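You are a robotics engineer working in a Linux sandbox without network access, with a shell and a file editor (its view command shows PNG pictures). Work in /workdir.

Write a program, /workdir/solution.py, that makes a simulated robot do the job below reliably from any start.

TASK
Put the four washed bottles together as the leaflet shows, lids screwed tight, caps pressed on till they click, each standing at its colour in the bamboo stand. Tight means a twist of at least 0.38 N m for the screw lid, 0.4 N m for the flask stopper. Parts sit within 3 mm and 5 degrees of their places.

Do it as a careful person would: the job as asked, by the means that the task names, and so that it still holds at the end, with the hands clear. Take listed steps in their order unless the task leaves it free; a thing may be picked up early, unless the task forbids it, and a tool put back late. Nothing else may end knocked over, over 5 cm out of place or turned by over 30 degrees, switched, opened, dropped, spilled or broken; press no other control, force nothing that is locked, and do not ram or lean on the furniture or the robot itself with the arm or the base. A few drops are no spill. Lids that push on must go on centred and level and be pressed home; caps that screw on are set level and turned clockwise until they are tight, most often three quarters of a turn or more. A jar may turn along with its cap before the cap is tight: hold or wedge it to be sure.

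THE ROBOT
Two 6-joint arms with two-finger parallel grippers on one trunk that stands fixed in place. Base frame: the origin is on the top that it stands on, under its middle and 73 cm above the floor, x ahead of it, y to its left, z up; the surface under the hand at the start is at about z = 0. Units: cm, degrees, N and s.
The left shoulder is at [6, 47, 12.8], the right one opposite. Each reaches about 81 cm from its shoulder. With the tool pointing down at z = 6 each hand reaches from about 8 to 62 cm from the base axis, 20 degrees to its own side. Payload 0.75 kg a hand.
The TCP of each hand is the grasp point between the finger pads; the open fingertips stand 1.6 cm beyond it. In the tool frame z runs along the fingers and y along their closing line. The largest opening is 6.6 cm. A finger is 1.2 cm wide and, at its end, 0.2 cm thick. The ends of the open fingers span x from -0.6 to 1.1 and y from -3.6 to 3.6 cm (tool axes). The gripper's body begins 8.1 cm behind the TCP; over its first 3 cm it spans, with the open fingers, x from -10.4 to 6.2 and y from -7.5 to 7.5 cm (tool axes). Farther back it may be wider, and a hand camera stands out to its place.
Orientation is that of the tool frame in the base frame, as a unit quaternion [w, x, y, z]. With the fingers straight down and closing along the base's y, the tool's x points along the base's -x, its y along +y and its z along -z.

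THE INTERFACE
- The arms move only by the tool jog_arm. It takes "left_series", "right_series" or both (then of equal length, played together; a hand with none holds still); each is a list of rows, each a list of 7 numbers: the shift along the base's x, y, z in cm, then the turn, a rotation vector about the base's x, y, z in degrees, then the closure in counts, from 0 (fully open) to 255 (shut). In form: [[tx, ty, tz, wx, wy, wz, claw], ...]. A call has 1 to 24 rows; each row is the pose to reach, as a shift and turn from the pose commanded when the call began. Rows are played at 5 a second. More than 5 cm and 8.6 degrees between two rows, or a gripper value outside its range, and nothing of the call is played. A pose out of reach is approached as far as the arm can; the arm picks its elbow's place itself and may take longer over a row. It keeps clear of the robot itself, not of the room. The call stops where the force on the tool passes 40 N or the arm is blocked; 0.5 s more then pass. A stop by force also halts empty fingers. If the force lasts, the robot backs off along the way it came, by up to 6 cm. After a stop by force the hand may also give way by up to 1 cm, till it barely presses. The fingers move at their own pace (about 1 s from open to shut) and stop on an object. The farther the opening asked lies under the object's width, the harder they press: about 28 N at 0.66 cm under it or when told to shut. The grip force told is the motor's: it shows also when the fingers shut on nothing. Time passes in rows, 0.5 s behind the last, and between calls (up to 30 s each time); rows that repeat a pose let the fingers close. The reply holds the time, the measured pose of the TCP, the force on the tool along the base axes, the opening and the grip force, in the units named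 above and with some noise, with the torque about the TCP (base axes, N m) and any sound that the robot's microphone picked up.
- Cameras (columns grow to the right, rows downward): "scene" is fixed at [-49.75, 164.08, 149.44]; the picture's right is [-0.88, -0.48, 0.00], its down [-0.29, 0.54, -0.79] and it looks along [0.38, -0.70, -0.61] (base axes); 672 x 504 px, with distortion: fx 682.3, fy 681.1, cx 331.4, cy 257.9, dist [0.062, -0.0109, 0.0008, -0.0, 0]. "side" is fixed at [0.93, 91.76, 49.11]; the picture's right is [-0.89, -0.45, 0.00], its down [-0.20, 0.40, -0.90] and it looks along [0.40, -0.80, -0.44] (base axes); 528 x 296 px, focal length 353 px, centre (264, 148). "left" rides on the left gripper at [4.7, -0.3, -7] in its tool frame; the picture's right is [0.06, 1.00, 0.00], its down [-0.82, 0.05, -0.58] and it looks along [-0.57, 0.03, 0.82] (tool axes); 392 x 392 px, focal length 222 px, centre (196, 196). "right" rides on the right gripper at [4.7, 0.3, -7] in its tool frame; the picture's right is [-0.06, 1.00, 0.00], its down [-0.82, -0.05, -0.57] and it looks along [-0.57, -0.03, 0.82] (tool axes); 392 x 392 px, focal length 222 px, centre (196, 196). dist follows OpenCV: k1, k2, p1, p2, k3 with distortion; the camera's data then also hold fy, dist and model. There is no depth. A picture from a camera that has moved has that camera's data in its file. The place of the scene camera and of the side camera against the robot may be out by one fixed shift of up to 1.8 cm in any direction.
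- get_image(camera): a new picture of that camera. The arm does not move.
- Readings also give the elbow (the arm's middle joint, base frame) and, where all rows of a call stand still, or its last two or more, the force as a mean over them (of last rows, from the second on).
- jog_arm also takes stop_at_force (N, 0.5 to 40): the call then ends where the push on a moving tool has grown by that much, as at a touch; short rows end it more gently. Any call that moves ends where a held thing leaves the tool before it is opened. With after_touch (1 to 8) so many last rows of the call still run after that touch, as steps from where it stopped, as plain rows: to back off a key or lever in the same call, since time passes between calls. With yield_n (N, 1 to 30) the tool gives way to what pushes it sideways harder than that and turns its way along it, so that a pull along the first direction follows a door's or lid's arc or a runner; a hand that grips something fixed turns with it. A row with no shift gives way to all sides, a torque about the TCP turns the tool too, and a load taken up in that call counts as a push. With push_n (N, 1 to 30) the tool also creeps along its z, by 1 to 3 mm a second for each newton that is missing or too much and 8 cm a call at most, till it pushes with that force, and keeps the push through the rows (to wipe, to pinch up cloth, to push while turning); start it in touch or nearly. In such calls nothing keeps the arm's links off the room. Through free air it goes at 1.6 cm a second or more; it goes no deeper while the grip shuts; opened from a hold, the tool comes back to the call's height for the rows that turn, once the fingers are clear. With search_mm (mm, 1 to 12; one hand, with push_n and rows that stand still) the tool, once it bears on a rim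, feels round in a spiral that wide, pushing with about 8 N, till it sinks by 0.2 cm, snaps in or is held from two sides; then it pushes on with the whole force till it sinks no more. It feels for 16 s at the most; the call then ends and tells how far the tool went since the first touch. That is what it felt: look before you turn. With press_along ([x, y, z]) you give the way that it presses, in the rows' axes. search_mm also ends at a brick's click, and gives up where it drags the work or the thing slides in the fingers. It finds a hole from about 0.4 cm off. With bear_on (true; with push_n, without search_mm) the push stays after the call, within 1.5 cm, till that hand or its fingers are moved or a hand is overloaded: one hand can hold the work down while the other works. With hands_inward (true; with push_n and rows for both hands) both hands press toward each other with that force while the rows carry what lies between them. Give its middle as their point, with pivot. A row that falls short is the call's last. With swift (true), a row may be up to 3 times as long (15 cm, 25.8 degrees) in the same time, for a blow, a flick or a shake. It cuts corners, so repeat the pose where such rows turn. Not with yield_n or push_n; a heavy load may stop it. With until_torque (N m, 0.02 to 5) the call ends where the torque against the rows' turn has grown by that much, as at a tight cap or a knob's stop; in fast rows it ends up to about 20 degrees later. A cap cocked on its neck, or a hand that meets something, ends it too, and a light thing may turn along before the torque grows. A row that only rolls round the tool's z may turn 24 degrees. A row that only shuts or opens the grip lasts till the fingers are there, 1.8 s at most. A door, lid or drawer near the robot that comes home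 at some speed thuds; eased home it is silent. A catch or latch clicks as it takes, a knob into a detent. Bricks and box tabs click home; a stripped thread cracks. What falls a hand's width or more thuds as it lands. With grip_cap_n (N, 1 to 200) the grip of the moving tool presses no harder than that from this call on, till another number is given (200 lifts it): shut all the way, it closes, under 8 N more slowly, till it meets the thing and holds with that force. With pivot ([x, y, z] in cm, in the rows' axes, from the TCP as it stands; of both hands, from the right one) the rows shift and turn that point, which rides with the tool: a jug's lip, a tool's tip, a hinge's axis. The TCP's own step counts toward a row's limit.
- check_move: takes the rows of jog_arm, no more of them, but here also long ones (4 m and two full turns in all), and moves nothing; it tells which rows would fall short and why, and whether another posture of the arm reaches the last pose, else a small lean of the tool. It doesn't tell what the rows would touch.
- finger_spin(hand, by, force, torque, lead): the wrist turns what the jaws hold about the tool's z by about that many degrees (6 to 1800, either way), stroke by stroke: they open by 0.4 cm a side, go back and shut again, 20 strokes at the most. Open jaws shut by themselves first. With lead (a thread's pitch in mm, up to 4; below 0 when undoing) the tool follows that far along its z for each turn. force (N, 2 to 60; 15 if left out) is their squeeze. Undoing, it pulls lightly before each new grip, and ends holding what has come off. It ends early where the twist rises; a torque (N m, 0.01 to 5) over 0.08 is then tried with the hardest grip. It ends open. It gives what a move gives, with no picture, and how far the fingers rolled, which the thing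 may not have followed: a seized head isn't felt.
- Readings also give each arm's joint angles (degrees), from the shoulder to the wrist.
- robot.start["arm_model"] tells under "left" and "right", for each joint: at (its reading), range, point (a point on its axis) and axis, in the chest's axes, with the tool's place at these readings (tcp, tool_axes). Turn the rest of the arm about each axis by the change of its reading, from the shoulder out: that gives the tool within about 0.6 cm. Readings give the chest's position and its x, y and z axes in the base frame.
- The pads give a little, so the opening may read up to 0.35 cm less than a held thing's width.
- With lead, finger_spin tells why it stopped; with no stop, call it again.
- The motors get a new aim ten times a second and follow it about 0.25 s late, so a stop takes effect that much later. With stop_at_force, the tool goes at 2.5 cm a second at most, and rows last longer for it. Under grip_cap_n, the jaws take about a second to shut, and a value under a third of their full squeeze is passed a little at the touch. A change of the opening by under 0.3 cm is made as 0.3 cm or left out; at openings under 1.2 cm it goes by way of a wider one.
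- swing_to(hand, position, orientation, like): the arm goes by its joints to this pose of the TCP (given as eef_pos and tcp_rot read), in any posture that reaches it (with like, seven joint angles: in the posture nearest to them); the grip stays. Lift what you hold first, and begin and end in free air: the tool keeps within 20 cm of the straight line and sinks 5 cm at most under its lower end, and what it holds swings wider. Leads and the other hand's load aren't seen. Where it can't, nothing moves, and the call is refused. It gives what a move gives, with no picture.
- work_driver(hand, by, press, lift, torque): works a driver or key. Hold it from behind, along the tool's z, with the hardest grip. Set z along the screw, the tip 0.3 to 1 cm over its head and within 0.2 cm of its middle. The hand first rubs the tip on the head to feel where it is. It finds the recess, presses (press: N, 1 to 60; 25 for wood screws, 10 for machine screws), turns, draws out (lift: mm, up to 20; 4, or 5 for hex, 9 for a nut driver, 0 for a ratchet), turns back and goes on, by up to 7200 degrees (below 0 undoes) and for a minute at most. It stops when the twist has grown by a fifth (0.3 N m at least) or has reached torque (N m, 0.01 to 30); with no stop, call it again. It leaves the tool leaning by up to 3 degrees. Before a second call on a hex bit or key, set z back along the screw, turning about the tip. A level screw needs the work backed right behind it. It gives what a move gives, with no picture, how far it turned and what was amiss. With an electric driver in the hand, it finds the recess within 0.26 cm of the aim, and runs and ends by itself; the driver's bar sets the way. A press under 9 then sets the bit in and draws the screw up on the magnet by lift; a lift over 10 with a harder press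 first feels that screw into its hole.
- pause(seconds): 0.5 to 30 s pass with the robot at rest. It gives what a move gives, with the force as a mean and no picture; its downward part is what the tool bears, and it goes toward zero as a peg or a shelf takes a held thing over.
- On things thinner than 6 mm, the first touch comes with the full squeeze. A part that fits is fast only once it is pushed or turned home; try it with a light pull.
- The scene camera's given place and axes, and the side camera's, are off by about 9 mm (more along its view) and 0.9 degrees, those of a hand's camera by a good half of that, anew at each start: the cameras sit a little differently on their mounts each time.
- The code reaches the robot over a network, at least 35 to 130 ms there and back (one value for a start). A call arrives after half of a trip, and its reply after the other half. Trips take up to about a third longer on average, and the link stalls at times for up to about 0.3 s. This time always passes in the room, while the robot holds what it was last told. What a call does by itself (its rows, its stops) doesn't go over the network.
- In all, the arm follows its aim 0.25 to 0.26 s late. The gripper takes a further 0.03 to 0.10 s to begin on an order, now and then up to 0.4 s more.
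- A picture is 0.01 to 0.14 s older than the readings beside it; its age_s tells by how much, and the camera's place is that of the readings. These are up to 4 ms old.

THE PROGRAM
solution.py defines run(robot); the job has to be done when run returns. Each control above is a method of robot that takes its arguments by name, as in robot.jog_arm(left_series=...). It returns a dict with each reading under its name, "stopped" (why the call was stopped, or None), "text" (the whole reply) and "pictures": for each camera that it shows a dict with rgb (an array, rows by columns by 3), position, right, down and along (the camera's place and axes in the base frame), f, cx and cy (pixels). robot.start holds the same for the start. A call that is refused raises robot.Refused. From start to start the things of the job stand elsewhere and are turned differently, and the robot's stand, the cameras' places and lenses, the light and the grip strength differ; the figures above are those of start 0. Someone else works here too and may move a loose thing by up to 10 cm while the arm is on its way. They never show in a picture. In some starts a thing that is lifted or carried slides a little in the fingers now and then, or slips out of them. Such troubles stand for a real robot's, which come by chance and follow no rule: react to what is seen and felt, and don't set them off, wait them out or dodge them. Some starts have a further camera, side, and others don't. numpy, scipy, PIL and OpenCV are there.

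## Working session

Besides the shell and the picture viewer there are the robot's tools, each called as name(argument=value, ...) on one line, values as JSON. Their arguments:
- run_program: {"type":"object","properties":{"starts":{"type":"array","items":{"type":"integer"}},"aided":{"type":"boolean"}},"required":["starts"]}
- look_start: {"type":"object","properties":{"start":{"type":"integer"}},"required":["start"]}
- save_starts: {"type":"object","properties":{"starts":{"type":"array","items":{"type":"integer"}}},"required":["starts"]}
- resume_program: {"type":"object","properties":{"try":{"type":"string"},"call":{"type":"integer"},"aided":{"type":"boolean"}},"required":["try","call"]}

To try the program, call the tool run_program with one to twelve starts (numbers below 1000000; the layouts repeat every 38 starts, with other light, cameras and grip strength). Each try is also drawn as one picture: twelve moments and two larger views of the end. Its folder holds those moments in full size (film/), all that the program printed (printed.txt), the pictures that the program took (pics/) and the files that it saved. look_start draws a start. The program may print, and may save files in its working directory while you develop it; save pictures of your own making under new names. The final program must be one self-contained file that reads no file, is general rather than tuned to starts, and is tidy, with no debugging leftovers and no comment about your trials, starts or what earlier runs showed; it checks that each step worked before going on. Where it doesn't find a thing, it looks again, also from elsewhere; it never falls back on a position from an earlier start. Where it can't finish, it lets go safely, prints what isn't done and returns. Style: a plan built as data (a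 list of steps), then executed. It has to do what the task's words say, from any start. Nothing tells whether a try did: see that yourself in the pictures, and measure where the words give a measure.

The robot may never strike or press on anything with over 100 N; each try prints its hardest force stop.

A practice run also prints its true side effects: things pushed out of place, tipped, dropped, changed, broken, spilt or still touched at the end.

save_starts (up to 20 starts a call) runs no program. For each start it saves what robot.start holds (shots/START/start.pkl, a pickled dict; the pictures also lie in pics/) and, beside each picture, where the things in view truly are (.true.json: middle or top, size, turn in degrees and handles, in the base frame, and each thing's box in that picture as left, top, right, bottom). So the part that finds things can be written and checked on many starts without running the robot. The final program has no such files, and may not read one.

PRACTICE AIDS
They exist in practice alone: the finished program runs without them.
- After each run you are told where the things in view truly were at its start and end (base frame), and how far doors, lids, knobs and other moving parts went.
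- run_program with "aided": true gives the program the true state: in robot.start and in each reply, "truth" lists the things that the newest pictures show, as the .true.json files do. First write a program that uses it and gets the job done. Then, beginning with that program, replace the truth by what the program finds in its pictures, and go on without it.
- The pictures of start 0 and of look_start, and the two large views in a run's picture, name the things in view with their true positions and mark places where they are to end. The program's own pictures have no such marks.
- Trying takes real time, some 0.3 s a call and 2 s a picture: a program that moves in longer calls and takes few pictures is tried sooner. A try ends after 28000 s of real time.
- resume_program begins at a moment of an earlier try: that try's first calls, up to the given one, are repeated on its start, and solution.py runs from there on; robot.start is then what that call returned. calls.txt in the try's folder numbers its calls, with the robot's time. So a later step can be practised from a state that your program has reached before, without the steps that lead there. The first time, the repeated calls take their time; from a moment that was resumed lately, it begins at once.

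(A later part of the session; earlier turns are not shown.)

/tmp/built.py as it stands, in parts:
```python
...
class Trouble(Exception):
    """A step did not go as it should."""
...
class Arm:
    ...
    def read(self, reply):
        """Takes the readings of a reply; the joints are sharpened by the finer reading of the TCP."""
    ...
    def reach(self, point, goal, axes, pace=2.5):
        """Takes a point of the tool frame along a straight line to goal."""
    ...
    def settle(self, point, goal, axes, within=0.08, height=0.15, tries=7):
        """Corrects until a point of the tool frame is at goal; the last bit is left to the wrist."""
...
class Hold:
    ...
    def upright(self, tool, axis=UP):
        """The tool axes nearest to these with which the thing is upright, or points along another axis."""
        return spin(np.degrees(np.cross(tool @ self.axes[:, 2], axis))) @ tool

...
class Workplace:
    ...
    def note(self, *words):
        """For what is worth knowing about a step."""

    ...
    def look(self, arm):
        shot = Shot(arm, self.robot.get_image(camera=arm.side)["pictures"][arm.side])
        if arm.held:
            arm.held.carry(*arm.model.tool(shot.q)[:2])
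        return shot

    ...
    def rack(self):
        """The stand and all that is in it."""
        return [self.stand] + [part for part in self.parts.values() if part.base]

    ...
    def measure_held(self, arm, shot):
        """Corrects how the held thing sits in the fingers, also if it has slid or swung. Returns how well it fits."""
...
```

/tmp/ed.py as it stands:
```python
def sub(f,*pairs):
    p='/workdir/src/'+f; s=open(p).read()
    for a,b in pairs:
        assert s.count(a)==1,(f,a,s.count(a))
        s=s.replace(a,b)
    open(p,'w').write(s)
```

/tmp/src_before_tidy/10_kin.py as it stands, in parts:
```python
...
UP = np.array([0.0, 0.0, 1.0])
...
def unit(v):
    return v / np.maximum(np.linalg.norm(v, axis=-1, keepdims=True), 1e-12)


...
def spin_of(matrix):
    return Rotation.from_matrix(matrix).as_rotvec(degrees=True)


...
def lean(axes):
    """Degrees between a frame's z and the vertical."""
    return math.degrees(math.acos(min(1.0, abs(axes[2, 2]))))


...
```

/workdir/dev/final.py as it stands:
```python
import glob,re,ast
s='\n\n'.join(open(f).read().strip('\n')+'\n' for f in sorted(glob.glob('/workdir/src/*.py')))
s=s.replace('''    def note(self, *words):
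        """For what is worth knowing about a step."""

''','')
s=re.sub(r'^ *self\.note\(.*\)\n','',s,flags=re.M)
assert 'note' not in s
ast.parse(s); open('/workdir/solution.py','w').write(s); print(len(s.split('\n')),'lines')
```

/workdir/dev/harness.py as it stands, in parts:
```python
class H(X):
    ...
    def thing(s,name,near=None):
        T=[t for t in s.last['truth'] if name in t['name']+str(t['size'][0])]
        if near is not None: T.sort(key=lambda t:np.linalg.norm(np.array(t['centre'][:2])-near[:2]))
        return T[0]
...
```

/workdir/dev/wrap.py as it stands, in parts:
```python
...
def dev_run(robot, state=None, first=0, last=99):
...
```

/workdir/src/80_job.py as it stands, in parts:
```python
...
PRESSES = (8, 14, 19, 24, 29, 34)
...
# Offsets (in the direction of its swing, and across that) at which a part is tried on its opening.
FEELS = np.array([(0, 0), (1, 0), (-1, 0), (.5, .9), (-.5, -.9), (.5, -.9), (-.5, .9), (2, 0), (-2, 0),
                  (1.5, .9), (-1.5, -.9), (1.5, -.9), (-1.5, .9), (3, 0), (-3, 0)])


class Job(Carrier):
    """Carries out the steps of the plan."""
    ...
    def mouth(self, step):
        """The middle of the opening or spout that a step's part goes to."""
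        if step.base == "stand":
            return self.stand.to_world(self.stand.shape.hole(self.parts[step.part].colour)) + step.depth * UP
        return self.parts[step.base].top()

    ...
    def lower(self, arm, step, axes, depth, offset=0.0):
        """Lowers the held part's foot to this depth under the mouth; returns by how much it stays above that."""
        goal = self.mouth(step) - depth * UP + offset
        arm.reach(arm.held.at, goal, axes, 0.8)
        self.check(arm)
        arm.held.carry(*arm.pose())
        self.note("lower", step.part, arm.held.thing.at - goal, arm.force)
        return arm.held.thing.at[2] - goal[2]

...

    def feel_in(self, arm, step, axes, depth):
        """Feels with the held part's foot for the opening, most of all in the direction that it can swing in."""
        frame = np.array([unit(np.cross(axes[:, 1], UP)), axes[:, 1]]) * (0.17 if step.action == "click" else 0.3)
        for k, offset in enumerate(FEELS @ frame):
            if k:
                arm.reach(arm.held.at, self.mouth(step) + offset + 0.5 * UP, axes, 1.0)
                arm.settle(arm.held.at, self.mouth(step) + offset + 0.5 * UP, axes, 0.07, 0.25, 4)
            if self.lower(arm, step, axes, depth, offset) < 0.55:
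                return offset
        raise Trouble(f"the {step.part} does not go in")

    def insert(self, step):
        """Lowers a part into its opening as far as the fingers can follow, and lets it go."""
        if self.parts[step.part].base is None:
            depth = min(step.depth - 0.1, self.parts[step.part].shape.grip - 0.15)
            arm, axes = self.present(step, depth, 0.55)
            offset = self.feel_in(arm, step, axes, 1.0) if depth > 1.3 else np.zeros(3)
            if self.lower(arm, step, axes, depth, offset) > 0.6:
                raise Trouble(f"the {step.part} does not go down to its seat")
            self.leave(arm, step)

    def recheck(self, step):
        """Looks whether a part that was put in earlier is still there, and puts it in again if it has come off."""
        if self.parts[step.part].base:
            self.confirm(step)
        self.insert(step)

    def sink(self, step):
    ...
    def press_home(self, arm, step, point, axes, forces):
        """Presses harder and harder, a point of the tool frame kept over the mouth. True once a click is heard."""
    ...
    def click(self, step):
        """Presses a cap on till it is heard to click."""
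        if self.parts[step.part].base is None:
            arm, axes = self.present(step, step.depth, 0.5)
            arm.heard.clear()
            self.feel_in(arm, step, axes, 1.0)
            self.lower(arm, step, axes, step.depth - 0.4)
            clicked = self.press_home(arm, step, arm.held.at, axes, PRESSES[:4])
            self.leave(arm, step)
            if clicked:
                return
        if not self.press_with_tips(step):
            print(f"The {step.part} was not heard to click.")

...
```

View /tmp/m.png

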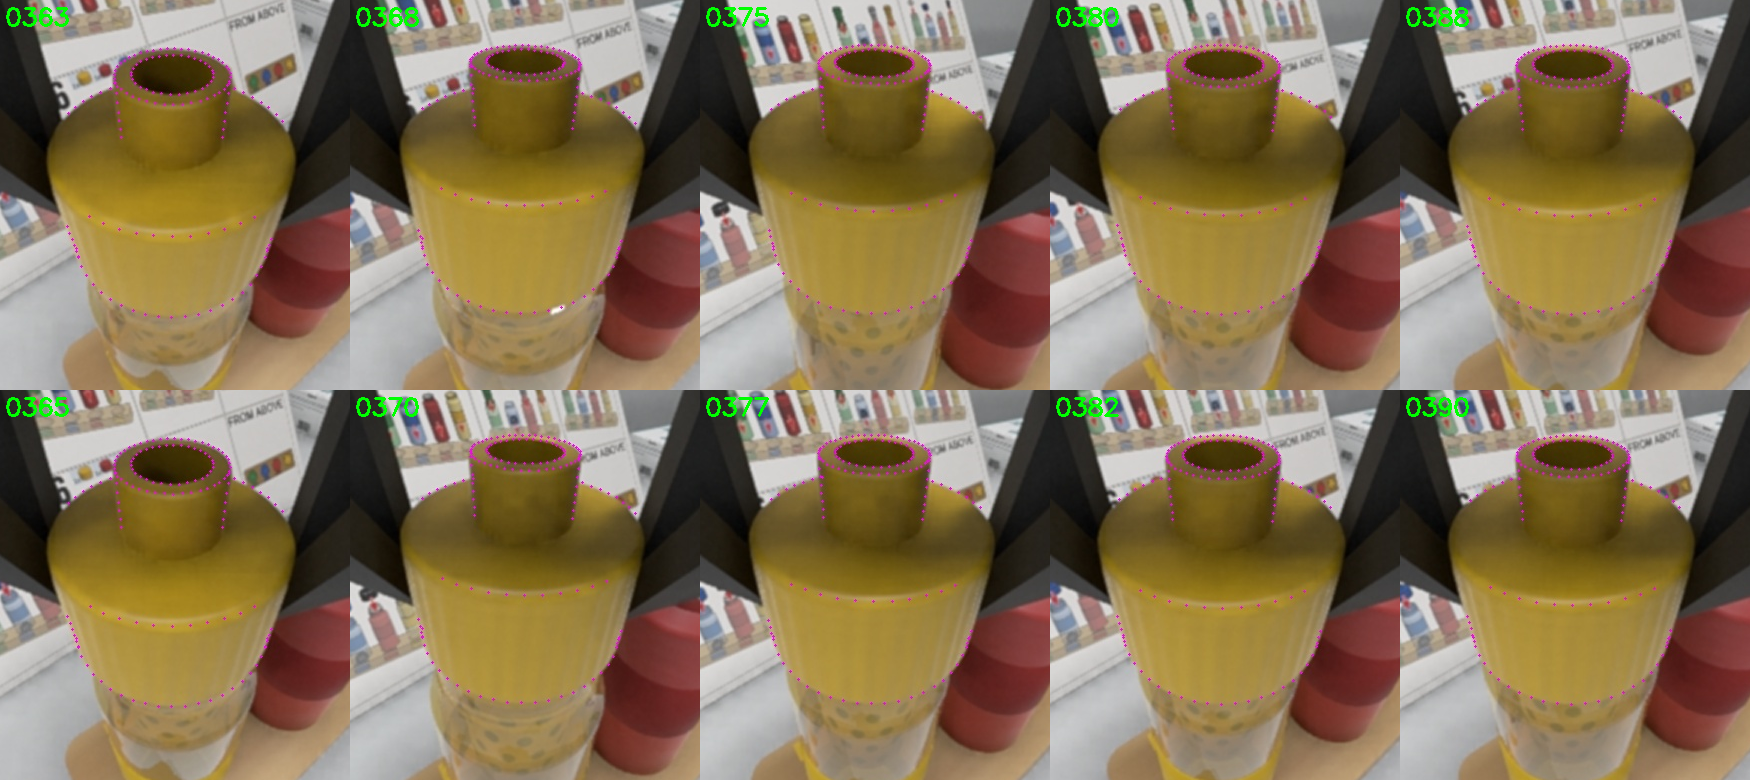

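```bash
cd /workdir; python3 - <<'E'
import glob,collections,numpy as np
G=collections.defaultdict(list)
for run in sorted(glob.glob('/workdir/runs/03[57]_start*')):
    L=[l.split('|')[0].replace('[',' ').replace(']',' ').split() for l in open(run+'/notes.txt')]
    L=[l for l in L if len(l)>2 and l[0].isdigit()]
    for i,l in enumerate(L):
        if l[2]=='lower' and L[i-1][2]!='lower': G[' '.join(l[3:-6])].append(float(l[-4]))
for k,v in G.items(): print(k,np.round(np.percentile(v,[10,50,80]),2),sorted(v)[-5:])
E
grep -A17 -E "^ 88[69] " runs/037_start76/notes.txt | cut -c1-110 | head -24; grep -A14 -E "^ 655 " runs/037_start73/notes.txt | cut -c1-110 | head -12
```

```text
infuser bottle [-0.22 -0.04  0.06] [0.06, 0.13, 0.2, 0.41, 0.45]
mixer bottle [-0.32  0.02  0.16] [0.17, 0.22, 0.3, 0.97, 1.05]
tea flask [-0.1   0.    0.08] [0.08, 0.16, 0.18, 0.23, 0.41]
filter bottle [-0.18 -0.01  0.07] [0.08, 0.15, 0.19, 0.26, 0.28]
filter holder [-0.22  0.    0.09] [0.1, 0.14, 0.17, 0.19, 0.21]
tea basket [-0.13  0.01  0.1 ] [0.1, 0.12, 0.15, 0.19, 0.35]
wire ball [-0.14 -0.07  0.06] [0.08, 0.11, 0.16, 0.21, 0.35]
fruit basket [-0.13 -0.01  0.09] [0.1, 0.1, 0.1, 0.11, 0.12]
carbon filter [-0.09 -0.    0.11] [0.13, 0.13, 0.16, 0.2, 0.32]
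strainer [-0.02  0.11  0.17] [0.18, 0.18, 0.18, 0.23, 0.25]
pip sieve [-0.19 -0.04  0.06] [0.09, 0.09, 0.11, 0.14, 0.16]
yellow lid [0.02 0.12 0.16] [0.18, 0.25, 0.26, 0.42, 1.23]
stopper [0.02 0.14 0.19] [0.19, 0.21, 0.23, 0.25, 0.25]
blue lid [0.02 0.09 0.15] [0.16, 0.17, 0.19, 0.21, 0.25]
green lid [-0.01  0.12  0.28] [0.29, 0.41, 0.99, 0.99, 1.0]
yellow cap [-0.12  0.03  0.87] [0.91, 0.92, 0.95, 0.99, 1.13]
red cup [-0.18  0.05  0.19] [0.2, 0.22, 0.34, 0.39, 0.49]
blue cap [-0.07  0.16  0.85] [0.87, 0.9, 0.91, 0.92, 1.07]
green cap [-0.07  0.09  0.46] [0.48, 0.66, 0.78, 0.8, 0.85]
 886 1180.8 held blue cap [0.01 0.00 -0.00] [-0.02 -0.03 0.01] 0.96 
 886 1180.8 measure blue lid [0.04 -0.13 -0.06] 0.49 73.17 0.64 
 889 1182.9 held blue cap [0.01 -0.00 -0.01] [-0.01 0.20 0.00] 0.96 
 889 1182.9 measure blue lid [-0.04 0.03 0.01] 0.49 50.88 0.61 
 891 1185.2 lower blue cap [-0.03 0.04 0.92] [7.20 -8.50 6.50]
 894 1188.7 lower blue cap [0.03 -0.06 0.95] [6.00 -7.20 8.40]
 900 1194.3 lower blue cap [0.05 0.02 1.05] [6.80 -7.30 5.30]
 903 1197.8 lower blue cap [0.02 -0.04 0.93] [6.20 -8.40 5.40]
 906 1201.1 lower blue cap [0.10 0.05 0.90] [6.20 -8.00 5.80]
 910 1205.6 lower blue cap [0.09 0.02 0.91] [5.80 -6.30 7.60]
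 914 1209.9 lower blue cap [-0.03 -0.06 0.91] [6.10 -8.40 7.10]
 918 1214.2 lower blue cap [0.03 0.01 1.09] [5.90 -7.70 7.80]
 921 1217.4 lower blue cap [0.10 -0.00 0.88] [4.70 -5.30 5.00]
 926 1222.5 lower blue cap [0.00 0.04 1.23] [6.30 -7.00 8.80]
 932 1227.9 lower blue cap [0.01 0.00 0.90] [5.30 -6.00 8.80]
 938 1233.7 lower blue cap [-0.07 0.01 1.20] [4.80 -6.30 9.30]
 944 1239.1 lower blue cap [-0.08 0.08 0.86] [6.30 -8.60 6.00]
 950 1245.1 lower blue cap [-0.01 -0.03 1.23] [5.90 -8.60 7.00]
 952 1247.6 lower blue cap [0.05 -0.10 1.25] [4.70 -7.20 11.20]
 952 1247.6 TROUBLE the blue cap does not go in
 956 1253.2 held blue cap [-0.04 -0.01 -0.07] [0.01 -0.94 -0.00] 0.86 
 655  894.2 held green lid [0.12 -0.03 -0.09] [0.19 1.04 -0.22] 0.70 
 655  894.2 measure infuser bottle [0.10 -0.05 0.05] 0.42 26.05 0.51 
 657  896.6 lower green lid [0.22 -0.22 1.00] [-1.30 -0.10 10.90]
 662  901.8 lower green lid [0.26 -0.24 0.99] [-0.40 2.00 13.10]
 668  907.6 lower green lid [0.12 -0.25 0.92] [1.60 0.60 10.90]
 672  911.8 lower green lid [0.17 -0.21 0.94] [-1.60 -1.20 13.50]
 676  915.8 lower green lid [0.28 -0.16 0.91] [-0.90 1.50 13.60]
 680  920.0 lower green lid [0.34 -0.21 0.94] [-0.80 0.50 15.80]
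 686  925.7 lower green lid [0.14 -0.31 0.88] [0.20 -0.50 13.20]
 692  931.5 lower green lid [0.17 -0.03 0.90] [-1.40 0.70 13.60]
 698  937.1 lower green lid [0.19 -0.18 0.94] [0.30 -0.90 11.30]
 703  942.3 lower green lid [0.22 -0.29 0.92] [-1.70 -0.60 15.50]
```

```bash
cd /workdir; python3 - <<'E'
exec(open('/tmp/ed.py').read())
s=open('src/80_job.py').read()
a=s.index('    def feel_in('); b=s.index('    def insert(')
old=s[a:b]
sub('80_job.py',
(old,'''    def feel_in(self, arm, step, axes, depth):
        """Feels with the held part's foot for its opening or spout, and returns the offset at which it went home.

        A lid or cap whose rim is caught swings in the fingers, and that shows on which side its place lies.
        """
        frame = np.array([unit(np.cross(axes[:, 1], UP)), axes[:, 1]]) * FEEL_STEPS[step.action]
        costs = np.hypot(0.8 * FEELS[:, 0], FEELS[:, 1])
        for attempt in range(16):
            k, before = costs.argmin(), arm.held
            offset, level, costs[k] = FEELS[k] @ frame, before.upright(axes), np.inf
            if lean(level @ axes.T) > 15:
                break
            if attempt:
                arm.reach(before.at, self.mouth(step) + offset + 0.5 * UP, level, 1.0)
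                arm.settle(before.at, self.mouth(step) + offset + 0.5 * UP, level, 0.07, 0.25, 4)
            left = self.lower(arm, step, axes, depth, offset)
            if left > 0.3:
                self.measure_held(arm, self.look(arm))
            swing = spin_of(arm.held.axes @ before.axes.T)[1]
            self.note("feel", FEELS[k], left, swing)
            if left < 0.55 and lean(arm.held.thing.axes) < 8:
                return offset
            if abs(swing) > 0.8 and step.action != "insert":
                costs += 2 * ((FEELS[:, 0] - FEELS[k, 0]) * swing >= 0)
        raise Trouble(f"the {step.part} does not go in")

'''),
('''FEELS = np.array([(0, 0), (1, 0), (-1, 0), (.5, .9), (-.5, -.9), (.5, -.9), (-.5, .9), (2, 0), (-2, 0),
                  (1.5, .9), (-1.5, -.9), (1.5, -.9), (-1.5, .9), (3, 0), (-3, 0)])
''','''FEELS = np.array([(along + row % 2 / 2, 0.9 * row) for row in range(-2, 3) for along in range(-4, 5)])
FEEL_STEPS = {"insert": 0.3, "screw": 0.2, "click": 0.17}  # the unit of these offsets
'''),
('''        arm.reach(arm.held.at, goal, axes, 0.8)
''','''        arm.reach(arm.held.at, goal, arm.held.upright(axes), 0.8)
'''),
('self.press_home(arm, step, arm.held.at, axes, PRESSES[:4])','self.press_home(arm, step, arm.held.at, arm.held.upright(axes), PRESSES[:4])'))
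E
grep -n -A4 "^def lean" src/10_kin.py
cat > /tmp/e.py <<'E'
_p = Job.present
BIAS = {'yellow lid': (0.35, 0), 'stopper': (-0.5, 0), 'blue lid': (0.1, 0.6), 'green lid': (0.6, -0.2), 'yellow cap': (0.35, 0), 'red cup': (-0.5, 0), 'blue cap': (-0.35, 0.1), 'green cap': (0, 0.3)}
def _bad(self, step, *a):
    arm, axes = _p(self, step, *a)
    if step.part in BIAS:
        off = np.array(BIAS.pop(step.part)) @ np.array([unit(np.cross(axes[:, 1], UP)), axes[:, 1]])
        for m in self.rack(): m.at = m.at + off * [1, 1, 0]
        arm.settle(arm.held.at, self.mouth(step) + 0.5 * UP, axes, 0.07, 0.25, 5)
    return arm, axes
Job.present = _bad
def run(robot): dev_run(robot, '/workdir/runs/039_start79/state_12.pkl', first=12)
E
sh dev/mk.sh
```

```text
47:def lean(axes):
48-    """Degrees between a frame's z and the vertical."""
49-    return math.degrees(math.acos(min(1.0, abs(axes[2, 2]))))
50-
51-
```

resume_program(try="039_start79", call=343)

```text
start 79: the program ran to its end; ended at 1491 s after 875 calls; force stops 0; side effects: none; picture: runs/043_start79/film.png
truly, at the start (base frame, cm): bamboo bottle stand middle [36.9, 5.4, 1.7], turned 86.0 degrees; infuser bottle middle [52.0, 33.8, 8.0], turned 2.0 degrees; fruit basket middle [24.9, 8.4, 4.9], turned -18.0 degrees; pip sieve middle [7.6, 24.6, 1.3], turned -79.0 degrees; mixer bottle middle [50.1, -35.8, 7.5], turned 65.0 degrees; wire mixing ball middle [17.7, 13.9, 1.8], turned -157.0 degrees; strainer middle [34.4, -31.3, 1.3], turned -88.0 degrees; tea flask middle [22.4, 60.2, 8.3], turned -37.0 degrees; tea basket middle [28.5, 39.9, 3.6], turned 18.0 degrees; filter bottle middle [44.8, -19.7, 8.5], turned -96.0 degrees; filter holder middle [61.8, 41.2, 4.1], turned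 105.0 degrees; carbon filter middle [36.9, -21.7, 2.6], turned -49.0 degrees; screw lid middle [15.7, -9.6, 2.3], turned -108.0 degrees; spout cap middle [19.7, 24.7, 1.0], turned -73.0 degrees; screw lid middle [41.0, 33.7, 2.2], turned -150.0 degrees; spout cap middle [27.3, 1.3, 1.0], turned 116.0 degrees
truly, at the end (base frame, cm): bamboo bottle stand middle [36.9, 5.4, 1.7], turned 86.0 degrees; infuser bottle middle [35.8, -8.1, 8.8], turned -115.0 degrees; fruit basket middle [35.8, -8.0, 13.2], turned -113.0 degrees; pip sieve middle [35.8, -8.0, 18.3], turned -131.0 degrees; mixer bottle middle [36.3, 1.0, 8.3], turned 45.0 degrees; strainer middle [36.3, 0.9, 15.7], turned -120.0 degrees; tea flask middle [36.9, 9.9, 9.1], turned -140.0 degrees; tea basket middle [36.9, 9.9, 14.9], turned -27.0 degrees; filter bottle middle [37.6, 18.8, 9.3], turned -68.0 degrees; filter holder middle [37.6, 18.7, 14.9], turned 23.0 degrees; carbon filter middle [37.6, 18.7, 18.0], turned -31.0 degrees; screw lid middle [35.8, -8.1, 17.8], turned 85.0 degrees; spout cap middle [35.8, -8.1, 19.6], turned -76.0 degrees; screw lid middle [36.3, 1.0, 16.7], turned 50.0 degrees; spout cap middle [36.3, 1.0, 18.4], turned 75.0 degrees; flask stopper middle [36.9, 9.9, 17.4], turned 6.0 degrees
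Trouble: the blue lid does not go in.
Trouble: the green lid does not go in.
ALL DONE 1218 1491 cpu 25
```

```bash
cd /workdir; grep -E "STEP|feel|TROUBLE|inspect|set on|!" runs/043_start79/notes.txt | cut -c1-110
```

```text
 344  421.0 STEP yellow lid
 367  444.6 feel [0.00 0.00] 0.77 7.04
 372  450.3 feel [-1.00 0.00] 0.00 0.00
 373  451.2 set on [0.07 -0.03 -0.88]
 377  454.6 inspect yellow lid [-0.03 0.01 -0.03] 0.43 0.48 0.68 
 425  534.0 STEP tea basket
 427  535.9 inspect tea basket [-0.06 0.01 0.12] 0.76 0.64 0.90 
 427  535.9 STEP stopper
 451  564.0 feel [0.00 0.00] 1.12 -0.06
 456  568.2 feel [-1.00 0.00] 1.10 -0.39
 460  572.6 feel [1.00 0.00] 0.14 0.00
 461  573.5 set on [0.24 0.36 -0.73]
 465  576.9 inspect stopper [0.02 0.03 0.04] 0.51 0.67 0.82 
 594  770.6 STEP strainer
 596  772.3 inspect strainer [0.00 0.11 -0.03] 0.40 0.72 0.89 
 596  772.3 STEP blue lid
 624  799.4 feel [0.00 0.00] 0.90 2.40
 629  803.8 feel [-1.00 0.00] 0.92 2.12
 633  806.9 feel [-1.50 -0.90] 0.93 0.12
 637  810.4 feel [-1.50 0.90] 0.95 2.53
 644  816.0 feel [-2.00 0.00] 0.92 1.94
 651  821.7 feel [-2.50 -0.90] 0.94 0.21
 657  826.6 feel [-2.50 0.90] 0.92 1.05
 664  832.3 feel [-3.00 0.00] 0.92 0.05
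 671  837.9 feel [-3.50 -0.90] 0.91 0.01
 677  843.0 feel [-3.50 0.90] 0.92 2.37
 684  848.4 feel [-4.00 0.00] 0.91 -0.74
 691  854.3 feel [-4.00 -1.80] 0.91 -0.28
 697  859.1 feel [-4.00 1.80] 0.94 -0.44
 704  865.2 feel [-3.00 -1.80] 0.92 -0.26
 711  870.9 feel [-3.00 1.80] 0.92 -0.25
 718  876.6 feel [-2.00 -1.80] 0.92 -0.13
 718  876.6 TROUBLE the blue lid does not go in
 755  918.9 feel [0.00 0.00] -0.04 0.00
 756  919.8 set on [0.05 -0.23 -0.94]
 760  923.1 inspect blue lid [-0.01 0.04 -0.14] 0.51 0.44 0.65 
 870 1076.8 STEP pip sieve
 873 1085.0 inspect pip sieve [0.01 -0.12 -0.15] 1.30 0.56 0.83 
 873 1085.0 STEP green lid
 896 1107.7 feel [0.00 0.00] 1.09 8.70
 900 1111.8 feel [-1.00 0.00] 1.04 7.57
 900 1111.8 TROUBLE the green lid does not go in
 933 1157.3 feel [0.00 0.00] 0.24 0.00
 934 1158.3 set on [0.06 0.08 -0.67]
 937 1160.8 inspect green lid [-0.02 -0.09 0.04] 0.59 0.53 0.63 
 999 1258.0 STEP yellow cap
1026 1288.5 feel [0.00 0.00] 0.60 15.14
1029 1293.2 feel [-1.00 0.00] 0.12 0.00
   ! 1033 None heard: snap
1038 1303.0 inspect yellow cap [0.03 -0.01 0.13] 0.36 0.49 0.74 
1038 1303.0 STEP red cup
1062 1328.9 feel [0.00 0.00] 0.51 -9.13
1066 1334.3 feel [1.00 0.00] -0.16 0.00
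   ! 1069 None heard: snap
1074 1343.5 inspect red cup [0.23 -0.24 0.06] 0.24 0.67 0.77 
1074 1343.5 STEP blue cap
1101 1369.7 feel [0.00 0.00] 0.64 -8.51
1106 1375.5 feel [1.00 0.00] 0.56 -0.29
1109 1378.2 feel [0.50 -0.90] 0.81 -0.36
1116 1384.2 feel [0.50 0.90] 0.84 -0.42
1121 1388.8 feel [1.50 -0.90] 0.74 -0.36
1125 1392.5 feel [1.50 0.90] 0.89 -0.34
1128 1396.1 feel [2.00 0.00] 0.08 0.00
1137 1406.1 inspect blue cap [0.04 -0.00 0.28] 0.83 0.36 0.55 
   ! 1145 None heard: snap
1148 1420.2 STEP green cap
1183 1453.4 feel [0.00 0.00] 1.04 -0.14
1190 1459.2 feel [-1.00 0.00] 1.05 -0.11
1197 1465.2 feel [1.00 0.00] 1.06 0.02
1201 1468.5 feel [-0.50 -0.90] 0.90 0.05
1206 1473.6 feel [0.50 -0.90] 0.13 0.00
   ! 1210 None heard: snap
1215 1483.9 inspect green cap [0.02 -0.05 0.10] 1.02 0.58 0.88 
```

```bash
cd /workdir; python3 - <<'E'
exec(open('/tmp/ed.py').read())
sub('80_job.py',('costs += 2 * ((FEELS[:, 0] - FEELS[k, 0]) * swing >= 0)','costs += min(abs(swing) / 2, 2) * ((FEELS[:, 0] - FEELS[k, 0]) * swing >= 0)'))
E
python3 dev/final.py; awk 'length>120{print FNR}' solution.py; python3 -m pyflakes solution.py; cp solution.py dev/final_v2.py; diff dev/final_v1.py solution.py | grep -c '^[<>]'
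```

```text
2314 lines
85
python3.13: No module named pyflakes
```

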